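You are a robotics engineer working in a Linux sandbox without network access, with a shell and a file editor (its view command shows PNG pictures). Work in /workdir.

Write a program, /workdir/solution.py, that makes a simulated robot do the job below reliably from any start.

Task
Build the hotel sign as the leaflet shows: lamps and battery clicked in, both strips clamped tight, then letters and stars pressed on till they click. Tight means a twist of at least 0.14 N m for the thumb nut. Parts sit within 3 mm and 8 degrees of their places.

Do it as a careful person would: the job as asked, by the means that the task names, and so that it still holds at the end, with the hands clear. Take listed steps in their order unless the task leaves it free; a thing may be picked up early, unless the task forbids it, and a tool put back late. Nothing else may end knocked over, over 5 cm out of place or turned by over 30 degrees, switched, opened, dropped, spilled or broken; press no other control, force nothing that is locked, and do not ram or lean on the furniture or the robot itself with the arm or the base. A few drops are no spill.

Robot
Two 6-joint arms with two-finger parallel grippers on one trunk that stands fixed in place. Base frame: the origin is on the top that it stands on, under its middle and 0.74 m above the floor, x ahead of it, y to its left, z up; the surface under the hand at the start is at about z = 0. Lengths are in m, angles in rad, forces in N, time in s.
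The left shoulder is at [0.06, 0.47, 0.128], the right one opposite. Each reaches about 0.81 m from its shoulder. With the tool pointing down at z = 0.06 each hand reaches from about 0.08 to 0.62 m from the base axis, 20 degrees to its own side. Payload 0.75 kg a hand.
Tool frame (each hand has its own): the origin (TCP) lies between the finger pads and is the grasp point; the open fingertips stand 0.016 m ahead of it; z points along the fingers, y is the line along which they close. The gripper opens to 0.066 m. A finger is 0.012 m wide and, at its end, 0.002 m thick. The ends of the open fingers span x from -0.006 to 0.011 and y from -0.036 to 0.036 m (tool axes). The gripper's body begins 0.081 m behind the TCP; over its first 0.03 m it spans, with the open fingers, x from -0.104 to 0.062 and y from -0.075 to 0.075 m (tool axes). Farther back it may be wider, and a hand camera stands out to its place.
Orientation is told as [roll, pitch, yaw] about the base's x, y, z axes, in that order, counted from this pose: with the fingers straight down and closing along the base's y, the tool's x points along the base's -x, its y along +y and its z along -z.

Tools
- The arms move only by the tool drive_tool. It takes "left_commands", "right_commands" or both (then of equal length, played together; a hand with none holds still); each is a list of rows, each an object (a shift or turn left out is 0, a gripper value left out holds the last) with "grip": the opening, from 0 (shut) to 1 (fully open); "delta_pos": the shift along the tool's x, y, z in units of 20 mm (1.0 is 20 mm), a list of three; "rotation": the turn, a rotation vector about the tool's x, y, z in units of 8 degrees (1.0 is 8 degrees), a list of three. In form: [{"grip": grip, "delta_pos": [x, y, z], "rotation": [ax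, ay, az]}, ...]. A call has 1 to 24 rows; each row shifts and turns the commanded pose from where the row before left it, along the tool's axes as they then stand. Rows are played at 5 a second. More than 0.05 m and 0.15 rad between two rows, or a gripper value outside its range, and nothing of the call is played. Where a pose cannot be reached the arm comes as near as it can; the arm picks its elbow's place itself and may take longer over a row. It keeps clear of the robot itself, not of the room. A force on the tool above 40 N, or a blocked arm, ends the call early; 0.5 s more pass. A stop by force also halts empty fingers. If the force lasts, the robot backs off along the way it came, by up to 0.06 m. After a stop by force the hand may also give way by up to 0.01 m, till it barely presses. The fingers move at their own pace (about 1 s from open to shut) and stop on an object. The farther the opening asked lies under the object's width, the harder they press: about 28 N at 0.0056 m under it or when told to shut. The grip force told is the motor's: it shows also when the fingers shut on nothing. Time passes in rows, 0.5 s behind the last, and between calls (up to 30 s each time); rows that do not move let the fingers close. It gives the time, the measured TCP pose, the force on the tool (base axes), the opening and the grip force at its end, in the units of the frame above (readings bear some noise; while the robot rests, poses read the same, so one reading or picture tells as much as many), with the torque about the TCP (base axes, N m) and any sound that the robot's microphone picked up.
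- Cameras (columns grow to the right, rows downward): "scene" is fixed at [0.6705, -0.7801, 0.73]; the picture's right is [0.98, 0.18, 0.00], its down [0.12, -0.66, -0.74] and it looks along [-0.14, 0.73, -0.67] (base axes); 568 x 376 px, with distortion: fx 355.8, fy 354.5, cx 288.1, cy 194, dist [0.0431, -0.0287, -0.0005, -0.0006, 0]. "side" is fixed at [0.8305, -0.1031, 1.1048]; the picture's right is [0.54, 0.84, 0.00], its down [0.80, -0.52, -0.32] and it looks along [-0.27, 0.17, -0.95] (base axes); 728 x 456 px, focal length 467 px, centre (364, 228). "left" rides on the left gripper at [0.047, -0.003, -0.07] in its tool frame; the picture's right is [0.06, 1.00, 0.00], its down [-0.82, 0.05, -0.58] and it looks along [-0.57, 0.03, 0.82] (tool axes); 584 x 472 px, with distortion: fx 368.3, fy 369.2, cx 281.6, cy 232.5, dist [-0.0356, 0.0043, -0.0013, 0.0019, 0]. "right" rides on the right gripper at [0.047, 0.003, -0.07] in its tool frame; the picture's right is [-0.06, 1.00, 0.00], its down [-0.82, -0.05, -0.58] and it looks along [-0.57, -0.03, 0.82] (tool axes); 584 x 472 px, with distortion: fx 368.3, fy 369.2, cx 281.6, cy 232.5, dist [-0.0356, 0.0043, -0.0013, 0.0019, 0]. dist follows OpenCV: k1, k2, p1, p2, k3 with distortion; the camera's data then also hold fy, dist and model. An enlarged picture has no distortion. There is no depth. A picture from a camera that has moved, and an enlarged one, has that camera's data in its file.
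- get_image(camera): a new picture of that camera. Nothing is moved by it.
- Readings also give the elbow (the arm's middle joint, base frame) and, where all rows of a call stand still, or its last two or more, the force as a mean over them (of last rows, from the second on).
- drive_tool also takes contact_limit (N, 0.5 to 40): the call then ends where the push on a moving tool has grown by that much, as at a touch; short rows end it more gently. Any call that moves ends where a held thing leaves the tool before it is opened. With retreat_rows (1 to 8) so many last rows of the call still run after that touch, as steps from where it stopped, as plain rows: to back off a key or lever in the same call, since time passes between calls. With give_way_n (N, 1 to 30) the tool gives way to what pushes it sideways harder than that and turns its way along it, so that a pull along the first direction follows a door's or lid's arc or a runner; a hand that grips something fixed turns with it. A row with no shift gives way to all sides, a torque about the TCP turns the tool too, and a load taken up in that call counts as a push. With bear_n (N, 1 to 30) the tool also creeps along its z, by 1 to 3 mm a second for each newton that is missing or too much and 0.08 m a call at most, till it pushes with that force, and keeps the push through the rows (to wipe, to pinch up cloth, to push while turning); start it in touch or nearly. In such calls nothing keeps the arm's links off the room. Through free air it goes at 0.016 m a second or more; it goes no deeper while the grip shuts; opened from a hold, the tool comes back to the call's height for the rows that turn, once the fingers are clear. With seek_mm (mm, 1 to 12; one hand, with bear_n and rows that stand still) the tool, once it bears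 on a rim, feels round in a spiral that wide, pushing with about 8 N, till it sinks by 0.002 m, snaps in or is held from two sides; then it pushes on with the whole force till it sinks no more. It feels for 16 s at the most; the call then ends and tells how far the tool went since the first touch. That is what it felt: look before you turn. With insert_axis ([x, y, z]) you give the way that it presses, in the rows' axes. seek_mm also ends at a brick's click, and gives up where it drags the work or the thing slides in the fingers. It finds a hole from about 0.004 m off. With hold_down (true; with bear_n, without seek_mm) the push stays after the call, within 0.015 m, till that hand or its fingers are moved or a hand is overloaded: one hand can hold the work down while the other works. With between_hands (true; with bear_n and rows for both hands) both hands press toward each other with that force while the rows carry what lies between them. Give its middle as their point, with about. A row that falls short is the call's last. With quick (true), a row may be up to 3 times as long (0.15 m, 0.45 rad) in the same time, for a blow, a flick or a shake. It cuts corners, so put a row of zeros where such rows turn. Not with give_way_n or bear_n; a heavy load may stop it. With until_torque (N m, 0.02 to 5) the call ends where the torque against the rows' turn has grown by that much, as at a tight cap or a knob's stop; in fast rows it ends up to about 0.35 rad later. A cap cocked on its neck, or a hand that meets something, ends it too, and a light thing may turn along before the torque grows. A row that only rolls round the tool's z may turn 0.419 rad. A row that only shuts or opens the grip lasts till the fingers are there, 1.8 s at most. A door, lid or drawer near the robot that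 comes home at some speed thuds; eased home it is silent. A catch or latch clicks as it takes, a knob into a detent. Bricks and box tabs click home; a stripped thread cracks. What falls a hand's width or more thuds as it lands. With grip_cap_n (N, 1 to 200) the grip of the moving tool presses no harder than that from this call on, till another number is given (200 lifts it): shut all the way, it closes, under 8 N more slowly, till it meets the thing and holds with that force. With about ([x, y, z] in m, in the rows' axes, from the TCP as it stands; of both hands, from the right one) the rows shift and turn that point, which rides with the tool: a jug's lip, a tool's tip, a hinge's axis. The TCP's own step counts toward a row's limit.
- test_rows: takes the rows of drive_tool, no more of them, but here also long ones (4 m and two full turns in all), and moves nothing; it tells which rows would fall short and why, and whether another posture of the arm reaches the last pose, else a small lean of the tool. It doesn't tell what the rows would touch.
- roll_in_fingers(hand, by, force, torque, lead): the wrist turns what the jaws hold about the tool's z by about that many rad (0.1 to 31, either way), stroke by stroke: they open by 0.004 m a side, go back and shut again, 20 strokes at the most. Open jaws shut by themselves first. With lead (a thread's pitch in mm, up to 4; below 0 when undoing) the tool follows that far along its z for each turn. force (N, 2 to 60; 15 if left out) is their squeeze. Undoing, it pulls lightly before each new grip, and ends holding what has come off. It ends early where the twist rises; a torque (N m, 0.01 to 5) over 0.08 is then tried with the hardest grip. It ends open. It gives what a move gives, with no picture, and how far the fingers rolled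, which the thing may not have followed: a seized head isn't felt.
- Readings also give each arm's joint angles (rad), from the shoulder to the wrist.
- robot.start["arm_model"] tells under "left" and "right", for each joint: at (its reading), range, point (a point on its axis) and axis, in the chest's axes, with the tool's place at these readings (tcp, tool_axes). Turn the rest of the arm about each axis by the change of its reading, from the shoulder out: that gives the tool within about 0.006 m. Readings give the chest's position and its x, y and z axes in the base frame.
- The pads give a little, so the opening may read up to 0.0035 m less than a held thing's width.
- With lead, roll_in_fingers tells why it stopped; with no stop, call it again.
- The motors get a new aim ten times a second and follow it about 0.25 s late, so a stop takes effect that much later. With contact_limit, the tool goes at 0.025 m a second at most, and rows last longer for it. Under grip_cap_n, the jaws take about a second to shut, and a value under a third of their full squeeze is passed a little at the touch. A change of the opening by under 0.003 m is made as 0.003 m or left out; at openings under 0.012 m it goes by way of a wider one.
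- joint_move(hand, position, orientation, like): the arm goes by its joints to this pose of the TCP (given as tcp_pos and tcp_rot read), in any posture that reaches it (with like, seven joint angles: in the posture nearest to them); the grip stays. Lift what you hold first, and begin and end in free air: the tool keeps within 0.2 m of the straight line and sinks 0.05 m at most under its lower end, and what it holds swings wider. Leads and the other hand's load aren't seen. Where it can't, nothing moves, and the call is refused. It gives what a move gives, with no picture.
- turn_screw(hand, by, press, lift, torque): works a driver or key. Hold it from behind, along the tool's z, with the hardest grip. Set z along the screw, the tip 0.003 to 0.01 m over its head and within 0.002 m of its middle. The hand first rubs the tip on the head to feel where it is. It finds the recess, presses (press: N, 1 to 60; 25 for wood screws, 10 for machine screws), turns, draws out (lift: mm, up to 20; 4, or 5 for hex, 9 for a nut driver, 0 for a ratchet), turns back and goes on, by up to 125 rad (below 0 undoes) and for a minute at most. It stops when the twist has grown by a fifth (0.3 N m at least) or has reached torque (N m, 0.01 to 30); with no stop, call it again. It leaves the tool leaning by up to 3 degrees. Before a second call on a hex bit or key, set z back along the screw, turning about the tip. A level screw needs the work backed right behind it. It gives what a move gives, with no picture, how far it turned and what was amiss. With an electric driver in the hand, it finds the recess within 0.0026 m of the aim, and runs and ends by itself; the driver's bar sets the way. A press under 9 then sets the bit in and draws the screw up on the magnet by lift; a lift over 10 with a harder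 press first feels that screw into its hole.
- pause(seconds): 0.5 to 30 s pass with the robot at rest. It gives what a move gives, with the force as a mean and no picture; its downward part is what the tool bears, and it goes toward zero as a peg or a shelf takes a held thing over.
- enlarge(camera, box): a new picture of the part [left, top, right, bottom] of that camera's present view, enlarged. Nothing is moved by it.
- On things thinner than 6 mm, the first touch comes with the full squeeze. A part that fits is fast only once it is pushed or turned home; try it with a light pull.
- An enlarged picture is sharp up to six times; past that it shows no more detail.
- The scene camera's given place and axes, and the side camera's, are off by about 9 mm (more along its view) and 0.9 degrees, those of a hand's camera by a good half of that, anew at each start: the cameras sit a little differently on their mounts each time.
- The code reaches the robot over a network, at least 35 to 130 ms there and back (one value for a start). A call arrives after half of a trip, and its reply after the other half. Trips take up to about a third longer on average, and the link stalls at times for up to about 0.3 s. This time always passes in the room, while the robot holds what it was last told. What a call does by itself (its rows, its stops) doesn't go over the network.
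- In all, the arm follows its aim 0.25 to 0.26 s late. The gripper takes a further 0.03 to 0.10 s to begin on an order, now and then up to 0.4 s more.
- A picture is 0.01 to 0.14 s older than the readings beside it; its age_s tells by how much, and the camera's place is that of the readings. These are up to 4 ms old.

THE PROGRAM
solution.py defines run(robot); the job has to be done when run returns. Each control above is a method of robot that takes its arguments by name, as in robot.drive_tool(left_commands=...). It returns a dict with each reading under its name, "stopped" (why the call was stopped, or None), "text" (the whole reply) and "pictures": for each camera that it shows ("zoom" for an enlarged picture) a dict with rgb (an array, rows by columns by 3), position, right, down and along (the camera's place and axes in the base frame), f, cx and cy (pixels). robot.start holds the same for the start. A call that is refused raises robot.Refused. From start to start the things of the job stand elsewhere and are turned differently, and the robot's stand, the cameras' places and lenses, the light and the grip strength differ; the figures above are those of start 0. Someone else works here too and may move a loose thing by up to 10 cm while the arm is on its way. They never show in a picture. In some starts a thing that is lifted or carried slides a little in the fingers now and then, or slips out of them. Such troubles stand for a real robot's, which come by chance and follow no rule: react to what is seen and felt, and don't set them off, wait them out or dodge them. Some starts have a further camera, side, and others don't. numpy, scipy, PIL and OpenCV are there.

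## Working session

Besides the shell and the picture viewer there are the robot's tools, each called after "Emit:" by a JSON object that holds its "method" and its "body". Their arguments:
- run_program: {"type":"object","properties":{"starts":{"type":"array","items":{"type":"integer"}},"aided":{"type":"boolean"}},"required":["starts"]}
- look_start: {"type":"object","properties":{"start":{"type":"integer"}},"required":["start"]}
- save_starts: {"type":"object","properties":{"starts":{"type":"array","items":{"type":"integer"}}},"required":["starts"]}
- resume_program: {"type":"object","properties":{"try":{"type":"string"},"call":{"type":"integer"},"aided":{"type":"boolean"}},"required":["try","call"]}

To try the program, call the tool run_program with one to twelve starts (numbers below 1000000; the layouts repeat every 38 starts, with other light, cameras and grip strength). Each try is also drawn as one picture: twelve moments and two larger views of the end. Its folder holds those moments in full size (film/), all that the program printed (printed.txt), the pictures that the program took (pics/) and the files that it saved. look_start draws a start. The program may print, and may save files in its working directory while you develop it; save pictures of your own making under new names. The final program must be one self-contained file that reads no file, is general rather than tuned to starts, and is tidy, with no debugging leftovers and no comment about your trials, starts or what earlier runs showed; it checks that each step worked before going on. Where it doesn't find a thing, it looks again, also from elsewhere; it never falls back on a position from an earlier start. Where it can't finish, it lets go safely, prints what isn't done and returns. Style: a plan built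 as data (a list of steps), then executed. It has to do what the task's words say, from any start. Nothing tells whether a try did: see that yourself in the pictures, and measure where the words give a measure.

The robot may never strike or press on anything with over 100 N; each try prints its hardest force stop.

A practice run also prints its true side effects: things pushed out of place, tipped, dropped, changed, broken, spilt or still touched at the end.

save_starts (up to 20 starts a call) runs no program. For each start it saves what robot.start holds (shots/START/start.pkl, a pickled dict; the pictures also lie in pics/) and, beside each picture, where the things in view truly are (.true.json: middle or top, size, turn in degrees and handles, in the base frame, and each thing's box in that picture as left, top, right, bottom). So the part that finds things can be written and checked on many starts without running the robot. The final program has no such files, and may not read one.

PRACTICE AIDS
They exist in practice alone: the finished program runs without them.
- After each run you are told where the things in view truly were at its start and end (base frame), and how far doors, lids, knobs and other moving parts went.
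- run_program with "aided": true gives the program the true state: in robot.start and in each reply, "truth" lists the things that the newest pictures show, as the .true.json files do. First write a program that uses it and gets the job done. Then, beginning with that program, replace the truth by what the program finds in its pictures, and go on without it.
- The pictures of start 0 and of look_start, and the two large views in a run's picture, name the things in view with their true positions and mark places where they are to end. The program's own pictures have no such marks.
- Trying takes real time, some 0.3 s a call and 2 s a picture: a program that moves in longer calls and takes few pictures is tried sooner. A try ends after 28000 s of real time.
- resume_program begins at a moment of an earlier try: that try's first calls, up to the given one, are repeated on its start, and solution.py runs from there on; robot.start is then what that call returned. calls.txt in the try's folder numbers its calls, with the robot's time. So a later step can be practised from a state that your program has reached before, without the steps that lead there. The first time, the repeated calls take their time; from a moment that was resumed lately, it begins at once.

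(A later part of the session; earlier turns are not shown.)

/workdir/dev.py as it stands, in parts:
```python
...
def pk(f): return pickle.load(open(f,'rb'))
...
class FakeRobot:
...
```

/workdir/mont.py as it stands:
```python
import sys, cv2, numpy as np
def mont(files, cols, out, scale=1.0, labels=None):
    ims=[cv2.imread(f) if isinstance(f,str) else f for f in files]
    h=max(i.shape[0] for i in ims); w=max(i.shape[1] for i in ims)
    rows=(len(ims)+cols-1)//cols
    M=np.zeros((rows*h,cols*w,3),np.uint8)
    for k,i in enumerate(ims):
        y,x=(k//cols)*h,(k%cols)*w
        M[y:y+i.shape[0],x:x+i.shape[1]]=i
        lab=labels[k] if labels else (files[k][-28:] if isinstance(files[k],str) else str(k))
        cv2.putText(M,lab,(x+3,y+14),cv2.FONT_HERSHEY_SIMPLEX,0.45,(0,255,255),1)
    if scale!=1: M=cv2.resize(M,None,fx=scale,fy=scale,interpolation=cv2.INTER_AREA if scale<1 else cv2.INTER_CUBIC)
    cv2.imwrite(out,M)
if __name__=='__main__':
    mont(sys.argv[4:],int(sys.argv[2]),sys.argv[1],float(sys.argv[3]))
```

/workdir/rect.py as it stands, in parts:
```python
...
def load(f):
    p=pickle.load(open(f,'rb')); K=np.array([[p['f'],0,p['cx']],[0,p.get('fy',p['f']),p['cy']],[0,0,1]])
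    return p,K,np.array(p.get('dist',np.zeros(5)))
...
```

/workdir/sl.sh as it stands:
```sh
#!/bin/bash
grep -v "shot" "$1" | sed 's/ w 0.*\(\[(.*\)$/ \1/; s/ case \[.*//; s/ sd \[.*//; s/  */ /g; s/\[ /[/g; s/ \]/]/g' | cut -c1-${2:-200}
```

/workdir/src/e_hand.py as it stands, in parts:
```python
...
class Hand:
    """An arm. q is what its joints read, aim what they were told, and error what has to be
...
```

```bash
cd /workdir && ls runs/*/world.pkl | wc -l; cat > tmp/t.py <<'E'
import json,glob,math
for s in range(38):
    th={}
    for f in glob.glob(f'shots/{s}/pics/000_*.true.json'):
        for t in json.load(open(f))['things']: th[(t['name'],tuple(t['centre']))]=t
    out=[]
    for t in th.values():
        n=t['name']; x,y,z=t['centre']; d=min(math.hypot(x-.06,y-.47),math.hypot(x-.06,y+.47))
        if 'case' in n: out.insert(0,f"case {x:.2f} {y:.2f} {t['yaw']:.0f};")
        elif t['tilt']>3 or d>0.655: out.append(f"{n[:4]} d{d:.2f} t{t['tilt']}")
    print(s,*out)
E
python3 tmp/t.py; cat exp/e9.py | head -40; ./sl.sh runs/015_start3/log.txt 170 | tail -25
```

```text
2
0 case 0.55 0.03 162; lamp d0.51 t18 h-sh d0.57 t10 o-sh d0.69 t11
1 case 0.54 -0.05 26; lamp d0.45 t15 thum d0.66 t0 e-sh d0.65 t12
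2 case 0.54 -0.03 -16; clam d0.39 t13 e-sh d0.61 t14
3 case 0.42 -0.13 -106; lamp d0.31 t30 lamp d0.39 t25
4 case 0.53 -0.06 153; lamp d0.35 t10
5 case 0.53 0.02 21; lamp d0.41 t15 lamp d0.41 t15 o-sh d0.67 t0
6 case 0.56 -0.03 97; clam d0.42 t8 lamp d0.42 t15 lamp d0.44 t13
7 case 0.56 -0.07 -177; clam d0.41 t8 lamp d0.34 t14 o-sh d0.66 t0
8 case 0.53 -0.02 -106; lamp d0.53 t90 lamp d0.31 t24 o-sh d0.62 t16
9 case 0.60 -0.01 65; lamp d0.33 t15
10 case 0.55 -0.12 -37; lamp d0.40 t14
11 case 0.53 -0.01 -27; lamp d0.38 t16 thum d0.66 t0 t-sh d0.59 t18
12 case 0.59 -0.08 98; lamp d0.46 t12 o-sh d0.66 t0 e-sh d0.63 t13
13 case 0.53 0.00 -5;
14 case 0.48 -0.11 -174;
15 case 0.54 -0.18 8; o-sh d0.69 t11
16 case 0.52 -0.07 146; clam d0.36 t12 lamp d0.33 t13 o-sh d0.66 t0 t-sh d0.57 t19
17 case 0.51 -0.08 -161; clam d0.38 t9 lamp d0.38 t10 o-sh d0.68 t0
18 case 0.55 -0.01 159; clam d0.50 t9 lamp d0.47 t16 thum d0.66 t0
19 case 0.55 -0.04 97; o-sh d0.69 t11 e-sh d0.65 t13
20 case 0.53 0.02 165; clam d0.50 t9 lamp d0.37 t11 lamp d0.40 t13 lamp d0.32 t21
21 case 0.47 -0.13 67; lamp d0.64 t12 lamp d0.35 t11
22 case 0.52 -0.14 163; o-sh d0.72 t12
23 case 0.53 -0.08 16; clam d0.40 t9 lamp d0.39 t13 lamp d0.48 t11 o-sh d0.68 t0
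24 case 0.56 -0.15 15; lamp d0.45 t23 lamp d0.39 t28 o-sh d0.69 t0 e-sh d0.65 t12
25 case 0.45 -0.04 24; lamp d0.29 t29 o-sh d0.59 t11
26 case 0.52 -0.09 2; lamp d0.45 t12 lamp d0.39 t17 o-sh d0.70 t0
27 case 0.55 0.08 175; clam d0.44 t9 lamp d0.54 t11 thum d0.66 t0
28 case 0.53 -0.11 150; clam d0.46 t9 o-sh d0.69 t0
29 case 0.56 -0.03 -52; lamp d0.33 t15
30 case 0.57 -0.13 76; o-sh d0.72 t13
31 case 0.53 -0.16 -15; o-sh d0.71 t12
32 case 0.47 -0.04 30; lamp d0.29 t8
33 case 0.54 -0.09 -15; clam d0.39 t8 o-sh d0.71 t11 e-sh d0.54 t12
34 case 0.52 -0.12 -151; lamp d0.35 t12 lamp d0.45 t13 o-sh d0.69 t0
35 case 0.54 -0.01 -112; lamp d0.35 t14
36 case 0.52 -0.13 32; o-sh d0.68 t0
37 case 0.47 0.02 102; clam d0.41 t12 thum d0.66 t0
def run(robot):
    L=Hand(robot,'left'); R=Hand(robot,'right')
    C=truth(robot,'case')[0]
    hop(L,tool_at((0.35,0.45,0.15),0))
    C=survey(R,C)
    data=[]; rng=np.random.default_rng(0)
    hop(R,tool_at(C[:3,3]+UP*0.06,0)); R.grip(0); R.glide(tool_at(C[:3,3]+UP*0.022,0))
    for F in (5,10,15,20,25,30):
        q=R.q.copy(); R.bear(R.tip,F); a=R.aim.copy()
        for i in range(3):
            r=R.reply; J=R.levers(R.pose[:3,3]); data.append((R.aim-R.q,J.T@np.r_[r.get('right_mean force',r['right_force']),r['right_moment']]))
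            if F>12 and i<2: b=a+rng.normal(size=6)*[.012,0,0,.02,.015,.03]; _RAW['play'](R,[b,b,b])
    pickle.dump(data,open('stiff.pkl','wb'))
    R.play([R.q+SLACK.mean(0)]); R.glide(shifted(R.pose,UP*0.06),grip=0.066); C,_=see_case(R,C,spread(3,1))
    sign=case_shape()
    def do(name,T,place,zt,opening,top,depth,flips,leans=(0,)):
        c,G,fl,lean,el=choose(R,T,C@place,zt,flips=flips,leans=leans,yaws=(0,math.pi) if name!='bar' else (math.pi/2,-math.pi/2)); log('PART',name,fl,lean,el)
        K=pick(R,name,T,G,opening); place=place@flat(0,0,0,fl)
        return insert(R,name,K,C,place,top,depth)+(place,)
    for name,y,s in (('letter strip',-35,letter_strip_shape()),('star strip',35,star_strip_shape())):
        K,C,place=do(name,truth(robot,name)[0],flat(0,y*MM,RIM*MM),0.0,0.066,0.013,0.007,(0,))
        R.glide(shifted(C@place,UP*0.002)@inv(K)); both(R,name,K,C,place,learn=False)
        R.grip(0.058); R.glide(shifted(R.pose,UP*0.06)); see(R,name,C@place,spread(2,1))
        SHAPES['case']=sign.add(s,place).done()
    x=max((-END,END),key=lambda x:-norm(apply(C,[x*MM,0,0])-R.shoulder))
    K,C,place=do('bar',truth(robot,'bar')[0],flat(x*MM,0,0.027),0.001,0.034,0.020,0.007,(0,math.pi))
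    R.glide(shifted(C@place,UP*0.001)@inv(K)); both(R,'bar',K,C,place,learn=False)
    R.grip(0.028); R.glide(shifted(R.pose,UP*0.06)); see(R,'bar',C@place,spread(2,1))
    SHAPES['case']=sign.add(bar_shape(),place).done()
    T=level(truth(robot,'nut')[0]); T=flat(*T[:3,3],0)
    K,C,place=do('nut',T,flat(x*MM,0,0.035,-yaw_of(C)+30*DEG),0.004,0.038,0.012,0.006,(0,))
    for i in range(5):
        r=robot.roll_in_fingers(hand='right',by=6.28,force=15,lead=1.0,torque=0.2); R.read(r)
        log('ROLL',r['text'][r['text'].index('chest axes'):][50:],r['time'],R.tip*1000,R.q*1000,r['right_width'],r['right_moment'])
        both(R,'nut',K,C,place,learn=False,cov=spread(3,2))
        t=robot.get_image(camera='scene').get('truth'); log([(x['centre'],x['yaw']) for x in t if 'nut' in x['name']])
[([0.388, -0.253, 0.047], 146.0), ([0.6, -0.328, 0.013], 90.0)]
ROLL 0, 0.0, 1.0]]
stops so far: 3, the hardest at 47 N
fingers rolled: 6.283
strokes: 4 253.2 [386.8 -255.9 42.5] [552. 399.7 1699.4 69.3 973.4 9.9] 0.0655 [0.03, 0.06, 0.01]
 both sup 0.62 0.74 rel [0.5 0.4 2.3 -0.5 -1.5 0.5] K [2.4 -0. 20.6]
[([0.388, -0.253, 0.046], 138.0), ([0.6, -0.328, 0.013], 90.0)]
ROLL 0, 0.0, 1.0]]
stops so far: 3, the hardest at 47 N
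fingers rolled: 6.283
strokes: 4 294.0 [385.6 -258.2 40.1] [553. 399.7 1708.4 60.3 968.4 -8.1] 0.0657 [0.12, -0.16, -0.04]
 both sup 0.64 0.75 rel [0.7 0.4 1.1 -0.3 -1.6 1.3] K [0.1 0.1 19.3]
[([0.388, -0.253, 0.045], 139.0), ([0.6, -0.328, 0.013], 90.0)]
ROLL 0, 0.0, 1.0]]
stops so far: 3, the hardest at 47 N
fingers rolled: 6.283
strokes: 5 332.4 [387.3 -251.3 39.3] [555. 401.7 1710.4 62.3 964.4 1871.9] 0.0328 [0.02, -0.09, 0.04]
 both sup 0.67 0.69 rel [-0.4 0.5 2. 0.3 0.6 -106.2] K [-0.3 -0.4 18.5]
[([0.388, -0.253, 0.044], 103.0), ([0.6, -0.328, 0.013], 90.0)]
ROLL 0, 0.0, 1.0]]
stops so far: 3, the hardest at 47 N
fingers rolled: 6.283
strokes: 3 365.9 [388. -252.2 38.] [555. 401.7 1715.4 55.3 955.4 1873.9] 0.0529 [0.0, 0.06, -0.02]
 both sup 0.61 0.72 rel [-0.5 0.5 0.5 3. 4.2 -105.2] K [0.9 -0.8 18.6]
[([0.388, -0.253, 0.043], 104.0), ([0.6, -0.328, 0.013], 90.0)]
```

```bash
cd /workdir && grep -h -i "snap\|heard" runs/01[0-5]*/log.txt | cut -c1-330 | head -8; grep -h "stopped\|force above\|blocked" runs/*/log.txt | cut -c1-300 | tail -4; grep -l "case" exp/e[5-8].py; grep -n "rib\|0.045" exp/e[5-8].py | cut -c1-260; python3 -c "
from dev import *
h=Hand(FakeRobot(0),'right'); print(h.links,h.shoulder,h.sign,h.zero); print(h.mount)
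print(h.robot.start.keys())"
```

```text
l play t 58.5 tip [488.5  95.1  11.2] dq [ -6  -4  17  15 -14  -3] lag [ 4 45 16 12 34  6] F [22.1, -20.4, 23.7] w 0.0172 33.4  [('heard', 'snap')]
r play t 28.1 tip [ 420.5 -123.7   22. ] dq [ 1  2  0 -2 -2  1] lag [  0 -22  -4   0   0   0] F [4.3, 3.9, 4.7] w 0.0001 0.4 stopped in row 7 (right hand): the force on the tool passed its limit at 45 N (the readings are from after the stop); the commanded pose is now the measured one [('stops so fa
r play t 32.7 tip [ 421.9 -125.8   22.5] dq [ 0 -2  2  0  0  3] lag [  0 -22  -4   0   0   0] F [2.6, 3.1, 2.7] w 0.0001 0.1 stopped in row 7 (right hand): the force on the tool passed its limit at 47 N (the readings are from after the stop); the commanded pose is now the measured one [('stops so fa
r jump t 5.2 tip [419.7 -10.3 118.1] dq [ 126  356 -362 -207 -137  592] lag [ 23  66 -34 -24 -13  30] F [4.2, 5.7, 2.6] M [-0.08, 0.13, -0.01] w 0.066 0.0 stopped (right hand): the arm was blocked (upper arm on something outside); the commanded pose is now the measured one [('the right upper arm lea
r jump t 6.7 tip [432.6 -14.9 105.7] dq [ -26  -17   76   21  -59 -145] lag [-150 -201  546  109 -469 -894] F [-5.5, -9.8, -3.9] M [0.18, -0.07, 0.06] w 0.066 0.0 stopped (right hand): the arm was blocked (upper arm on something outside); the commanded pose is now the measured one [('the right upper
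exp/e5.py
exp/e8.py
(0.30584618683253184, 0.30005054574187995, 0.19972548660599126) [ 0.06 -0.47  0.13] [1. 1. 1. 1. 1. 1.] [ 0.   0.2 -0.2 -0.  -0.   0. ]
[[-0.06 -0.81 -0.58  0.05]
 [ 1.   -0.05 -0.04  0.01]
 [ 0.   -0.58  0.82 -0.08]
 [ 0.    0.    0.    1.  ]]
dict_keys(['stopped', 'text', 'time', 'left_tcp_pos', 'left_tcp_rot', 'left_force', 'left_moment', 'left_width', 'left_gripper_force', 'left_joint angles', 'left_elbow', 'right_tcp_pos', 'right_tcp_rot', 'right_force', 'right_moment', 'right_width', 'right_gripper_force', 'right_joint angles', 'right_elbow', 'chest position', 'chest axes', 'pictures', 'arm_model'])
```

```bash
cd /workdir && cat exp/e8.py | cut -c1-240 | head -40; grep -n "rel" runs/013_start37/log.txt | cut -c1-160 | tail -22
```

```text
def run(robot):
    L=Hand(robot,'left'); R=Hand(robot,'right')
    C=truth(robot,'case')[0]; lamps=truth(robot,'lamp module')
    hop(R,tool_at((0.35,-0.45,0.15),0))
    C=survey(L,C)
    for (x,y) in ((76,-35),(-30,35),(0,-35),(-76,-35)):
        place=flat(x*MM,y*MM,FLOOR*MM)
        opts=[(choose(L,T,C@place,0.004),i) for i,T in enumerate(lamps)]; opts=[o for o in opts if o[0]]
        if not opts: continue
        (c,G,fl,lean,el),i=min(opts,key=lambda o:o[0][0]); T=lamps.pop(i); place=place@flat(0,0,0,fl)
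        log('LAMP',x,y,lean,el)
        K=pick(L,'lamp',T,G,0.034)
        C=insert(L,'lamp',K,C,place,0.008)
        L.grip(0.024); L.glide(shifted(L.pose,UP*0.05)); see(L,'lamp',C@place,spread(2,3))
```

```bash
cd /workdir && cat exp/e5.py | cut -c1-240 | tail -22; for d in runs/00[7-9]_start3 runs/01[0-2]_start37; do echo $d; grep -c . $d/log.txt; grep -n "snap" $d/log.txt | head -2 | cut -c1-60; done; grep -B14 -A4 "snap" $(grep -l snap runs/*/log.txt | head -1) | grep -v shot | cut -c1-170
```

```text
    log('choose',best and best[2:]); return best
def run(robot):
    L=Hand(robot,'left')
    C=truth(robot,'case')[0]; lamps=truth(robot,'lamp module')
    C=survey(L,C)
    for i in range(3):
        q=L.q.copy(); t=L.tcp.copy(); L.look(); log('look dq',(L.q-q)*1000,six(offset(t,L.tcp)),'fk',six(offset(t,L.fk(q))))
    for (x,y),off in zip(((76,-35),(-30,35),(0,-35),(-76,-35)),((0,0),(0,2),(2,0),(0,0))):
        place=flat(x*MM,y*MM,FLOOR*MM)
        opts=[(choose(L,T,C@place,0.003),i) for i,T in enumerate(lamps)]; opts=[o for o in opts if o[0]]
        if not opts: continue
        (c,G,fl,lean,el),i=min(opts,key=lambda o:o[0][0]); T=lamps.pop(i); place=place@flat(0,0,0,fl)
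        log('LAMP',x,y,lean,el)
        K=pick(L,'lamp',T,G,0.034)
        hop(L,shifted(C@place,UP*0.05)@inv(K))
        P=lambda z:C@place@flat(off[0]*MM,off[1]*MM,z*MM)@inv(K)
        L.glide(P(22)); K,C,d=both(L,'lamp',K,C,place)
        L.glide(P(12)); q=L.q.copy(); t=L.tcp.copy(); K,C,d=both(L,'lamp',K,C,place); log('look dq',(L.q-q)*1000,six(offset(t,L.tcp)),'fk',six(offset(t,L.fk(q))))
        axis=(L.tcp[:3,:3].T@-UP*0+L.pose[:3,:3].T@-UP).tolist()
        r=L.play([L.aim]*3,bear_n=22,seek_mm=4,insert_axis=axis); log(r['text'].replace('\n',' | ')[:900])
        K,C,d=both(L,'lamp',K,C,place,learn=False)
        L.grip(0.024); L.glide(shifted(L.pose,UP*0.05)); L.jump(L.q+L.lag.mean(0)); see(L,'lamp',C@place,spread(2,3))
runs/007_start3
104
runs/008_start3
75
runs/009_start3
44
runs/010_start37
146
runs/011_start37
118
runs/012_start37
86
l play t 52.2 tip [489.4  94.6  21.3] dq [  0   0 -18   0  27   0] lag [  0 -26  -9  -3   2   4] F [-6.2, 6.0, -1.7] w 0.0172 34.1  
   enc [ 0.4 -0.  12.2 -0.8  1.3  0. ]
l play t 53.3 tip [490.8  94.6  16.1] dq [  2  -2  23  -2 -34   0] lag [ -2 -24  11  -2 -13   7] F [6.8, -5.2, 8.8] w 0.0172 33.1  
   enc [ 0.1 -1.4  6.9 -1.2  1.9  0.3]
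  ENTERED after 7
l play t 55.0 tip [489.6  94.   14.8] dq [ -4  -3  10   5 -10   4] lag [ 6 19  6 12 21 -1] F [10.5, -11.7, 14.8] w 0.0172 32.8  
   bear 10 [9.19, -10.15, 13.53]
  both sup 0.90 0.81 rel [-0.   0.3  5.6 -1.4  1.8 -0.1] K [ 2.2  0.  19.2] case [471.1  13.8  -1.2 101.9   0.3]
l play t 56.9 tip [489.9  94.4  14.1] dq [-3 -2  6 11 -7 -4] lag [ 1 30 18 13 22  7] F [15.2, -15.0, 21.3] w 0.0172 33.1  
   bear 16 [16.32, -15.39, 20.28]
  both sup 0.90 0.82 rel [-0.   0.2  4.6 -2.1  1.5 -0.3] K [ 2.2 -0.  19.2] case [471.6  14.3  -0.9 102.    0.2]
l play t 58.5 tip [488.5  95.1  11.2] dq [ -6  -4  17  15 -14  -3] lag [ 4 45 16 12 34  6] F [22.1, -20.4, 23.7] w 0.0172 33.4  [('heard', 'snap')]
   bear 22 [20.24, -20.21, 23.1]
  both sup 0.86 0.82 rel [ 0.2  0.   1.3 -2.3  0.5 -0.3] K [ 2.2 -0.  19.1] case [470.1  14.8  -0.4 102.    0.3]
l play t 59.7 tip [488.6  95.8  10.2] dq [-1 -1  5  6 -5  0] lag [-1 55 36 19 30  3] F [-2.2, 3.5, -2.1] w 0.0172 33.0 stopped in row 3 (left hand): the force on the tool
```

```bash
cd /workdir && ls runs/*/stiff.pkl; python3 -c "
from dev import *
for f in glob.glob('runs/*/stiff.pkl'):
    for l,t in pk(f): print(np.round(l*1000).astype(int), t)
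"; grep -n "play" runs/015_start3/log.txt | sed -n 1,16p | cut -c1-220
```

```text
runs/015_start3/stiff.pkl
[-2 14  2 -3  1 -3] [ 0.06 -9.06 -6.76  0.06 -1.1  -0.02]
[-2 14  2 -3  1 -3] [ 0.06 -9.06 -6.76  0.06 -1.1  -0.02]
[-2 14  2 -3  1 -3] [ 0.06 -9.06 -6.76  0.06 -1.1  -0.02]
[-2 32 14 -4 -3 -5] [  0.07 -12.    -6.48   0.13   0.24   0.  ]
[-2 32 14 -4 -3 -5] [  0.07 -12.    -6.48   0.13   0.24   0.  ]
[-2 32 14 -4 -3 -5] [  0.07 -12.    -6.48   0.13   0.24   0.  ]
[ 2 53 20 -5 -5 -1] [ -0.16 -17.91 -10.76  -0.05  -0.27  -0.01]
[  4  53  19  -2 -13  10] [ -0.07 -16.41  -8.14  -0.05   0.98  -0.16]
[  6  53  19   0 -12  -9] [ -0.47 -16.52  -7.13  -0.21   1.68   0.03]
[  0 -22  -4   0   0   0] [ -0.2  -19.61 -11.75  -0.27  -0.39  -0.04]
[ -5 -22  -3   3  -7  -2] [ 0.42 -0.03  0.55  0.19  0.55 -0.04]
[  1 -22  -1   6  -9   4] [ 0.12  1.21  2.85 -0.06  1.74 -0.07]
[  0 -22  -4   0   0   0] [ 0.   -2.66 -2.87 -0.12 -0.94 -0.07]
[  4 -22  -4  -1  -5   1] [-0.45 -0.95 -0.31 -0.1   0.34 -0.03]
[ -2 -22  -4  -1   3   5] [ 0.26  0.14  0.47  0.02  0.18 -0.02]
[  0 -22  -4   0   0   0] [ 0.27 -1.6  -1.87  0.09 -0.69 -0.03]
[ -4 -24   7   3 -19   3] [ 0.37  0.87  2.72  0.03  1.91 -0.01]
[  2 -24   9   1  -8  -4] [-0.08  0.74  1.88  0.01  0.98 -0.02]
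14:r play t 11.2 tip [ 358.8 -188.5   87.2] dq [  0 -36 -18   0  43  -7] lag [ -2 -33 -20   0  13   1] F [-0.7, -0.1, -5.2] w 0.066 0.0  
16:r play t 14.3 tip [ 423.4 -128.7   66.6] dq [ 0  1 -4  0  3  7] lag [ -2  -7 -10   0   0   2] F [-1.6, -0.4, 1.2] w 0.0 23.0  
17:r play t 15.3 tip [ 423.6 -129.1   22.7] dq [  -1   54   59    0 -103    0] lag [-3 -2 -3 -1 -3  5] F [1.2, 0.9, 7.8] w 0.0 22.8  
18:r play t 16.9 tip [ 423.1 -129.6   21.5] dq [ 0 -1  6  0 -5  0] lag [-2 14  2 -3  1 -3] F [5.6, 4.6, 16.8] w 0.0 22.6  
19:r play t 18.6 tip [ 423.4 -129.3   21.5] dq [ 0  0  0  0 -2  2] lag [-2 32 14 -4 -3 -5] F [-2.5, -0.5, 24.5] w 0.0 22.4  
20:r play t 20.0 tip [ 423.6 -129.2   22.5] dq [ 0 -2  0  0  0 -2] lag [ 2 53 20 -5 -5 -1] F [2.0, 1.6, 36.5] w 0.0 22.9  
21:r play t 23.6 tip [ 423.8 -129.3   22.2] dq [-2  0  0  4  0 -3] lag [  0 -22  -4   0   0   0] F [4.6, 4.4, 5.0] w 0.0 22.5 stopped in row 3 (right hand): the force on the tool passed its limit at 42 N (the readings ar
22:r play t 28.1 tip [ 420.5 -123.7   22. ] dq [ 1  2  0 -2 -2  1] lag [  0 -22  -4   0   0   0] F [4.3, 3.9, 4.7] w 0.0001 0.4 stopped in row 7 (right hand): the force on the tool passed its limit at 45 N (the readings 
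23:r play t 32.7 tip [ 421.9 -125.8   22.5] dq [ 0 -2  2  0  0  3] lag [  0 -22  -4   0   0   0] F [2.6, 3.1, 2.7] w 0.0001 0.1 stopped in row 7 (right hand): the force on the tool passed its limit at 47 N (the readings 
24:r play t 36.0 tip [ 416.4 -123.2   26.9] dq [ 0  0 -6  0  8  0] lag [  0 -25   2   0  -8   0] F [-4.2, -1.7, -0.8] w 0.0 0.0  [('stops so far', '3, the hardest at 47 N')]
25:r play t 37.2 tip [ 417.2 -122.8   82.7] dq [   0  -44 -116   -1  168    3] lag [  0 -54  -2   1   1  -3] F [-0.9, 0.8, -5.1] w 0.0656 0.1  [('stops so far', '3, the hardest at 47 N')]
30:r play t 40.2 tip [ 479.2 -441.6   81. ] dq [ 0 -2  2  0  0 -2] lag [ -3 -36  -1   0  -5  -3] F [10.2, 1.6, 0.7] w 0.0656 0.0  [('stops so far', '3, the hardest at 47 N')]
33:r play t 41.6 tip [ 480.5 -443.2   45.6] dq [  -4   40   66    0 -119  -11] lag [ -2  -1   3  -1 -11  -3] F [2.0, 0.5, 3.6] w 0.0656 0.2  [('stops so far', '3, the hardest at 47 N')]
36:r play t 42.6 tip [ 480.5 -443.7   17.2] dq [ -2  45  35   2 -78  -7] lag [ -1   1   2  -3 -12   5] F [2.2, 0.4, 3.2] w 0.0656 0.0  [('stops so far', '3, the hardest at 47 N')]
37:r play t 44.4 tip [ 480.8 -444.5   15. ] dq [ -1   2   5  -2 -11   4] lag [ 0 -1 -3 -1 -1  1] F [-0.8, 0.1, 4.5] w 0.0492 29.3  [('stops so far', '3, the hardest at 47 N')]
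38:r play t 45.6 tip [ 478.5 -444.8   74. ] dq [  0 -89 -78  -1 171   3] lag [  0 -38 -19   0   6  -2] F [0.1, -0.3, -5.8] w 0.0492 29.0  [('stops so far', '3, the hardest at 47 N')]
```

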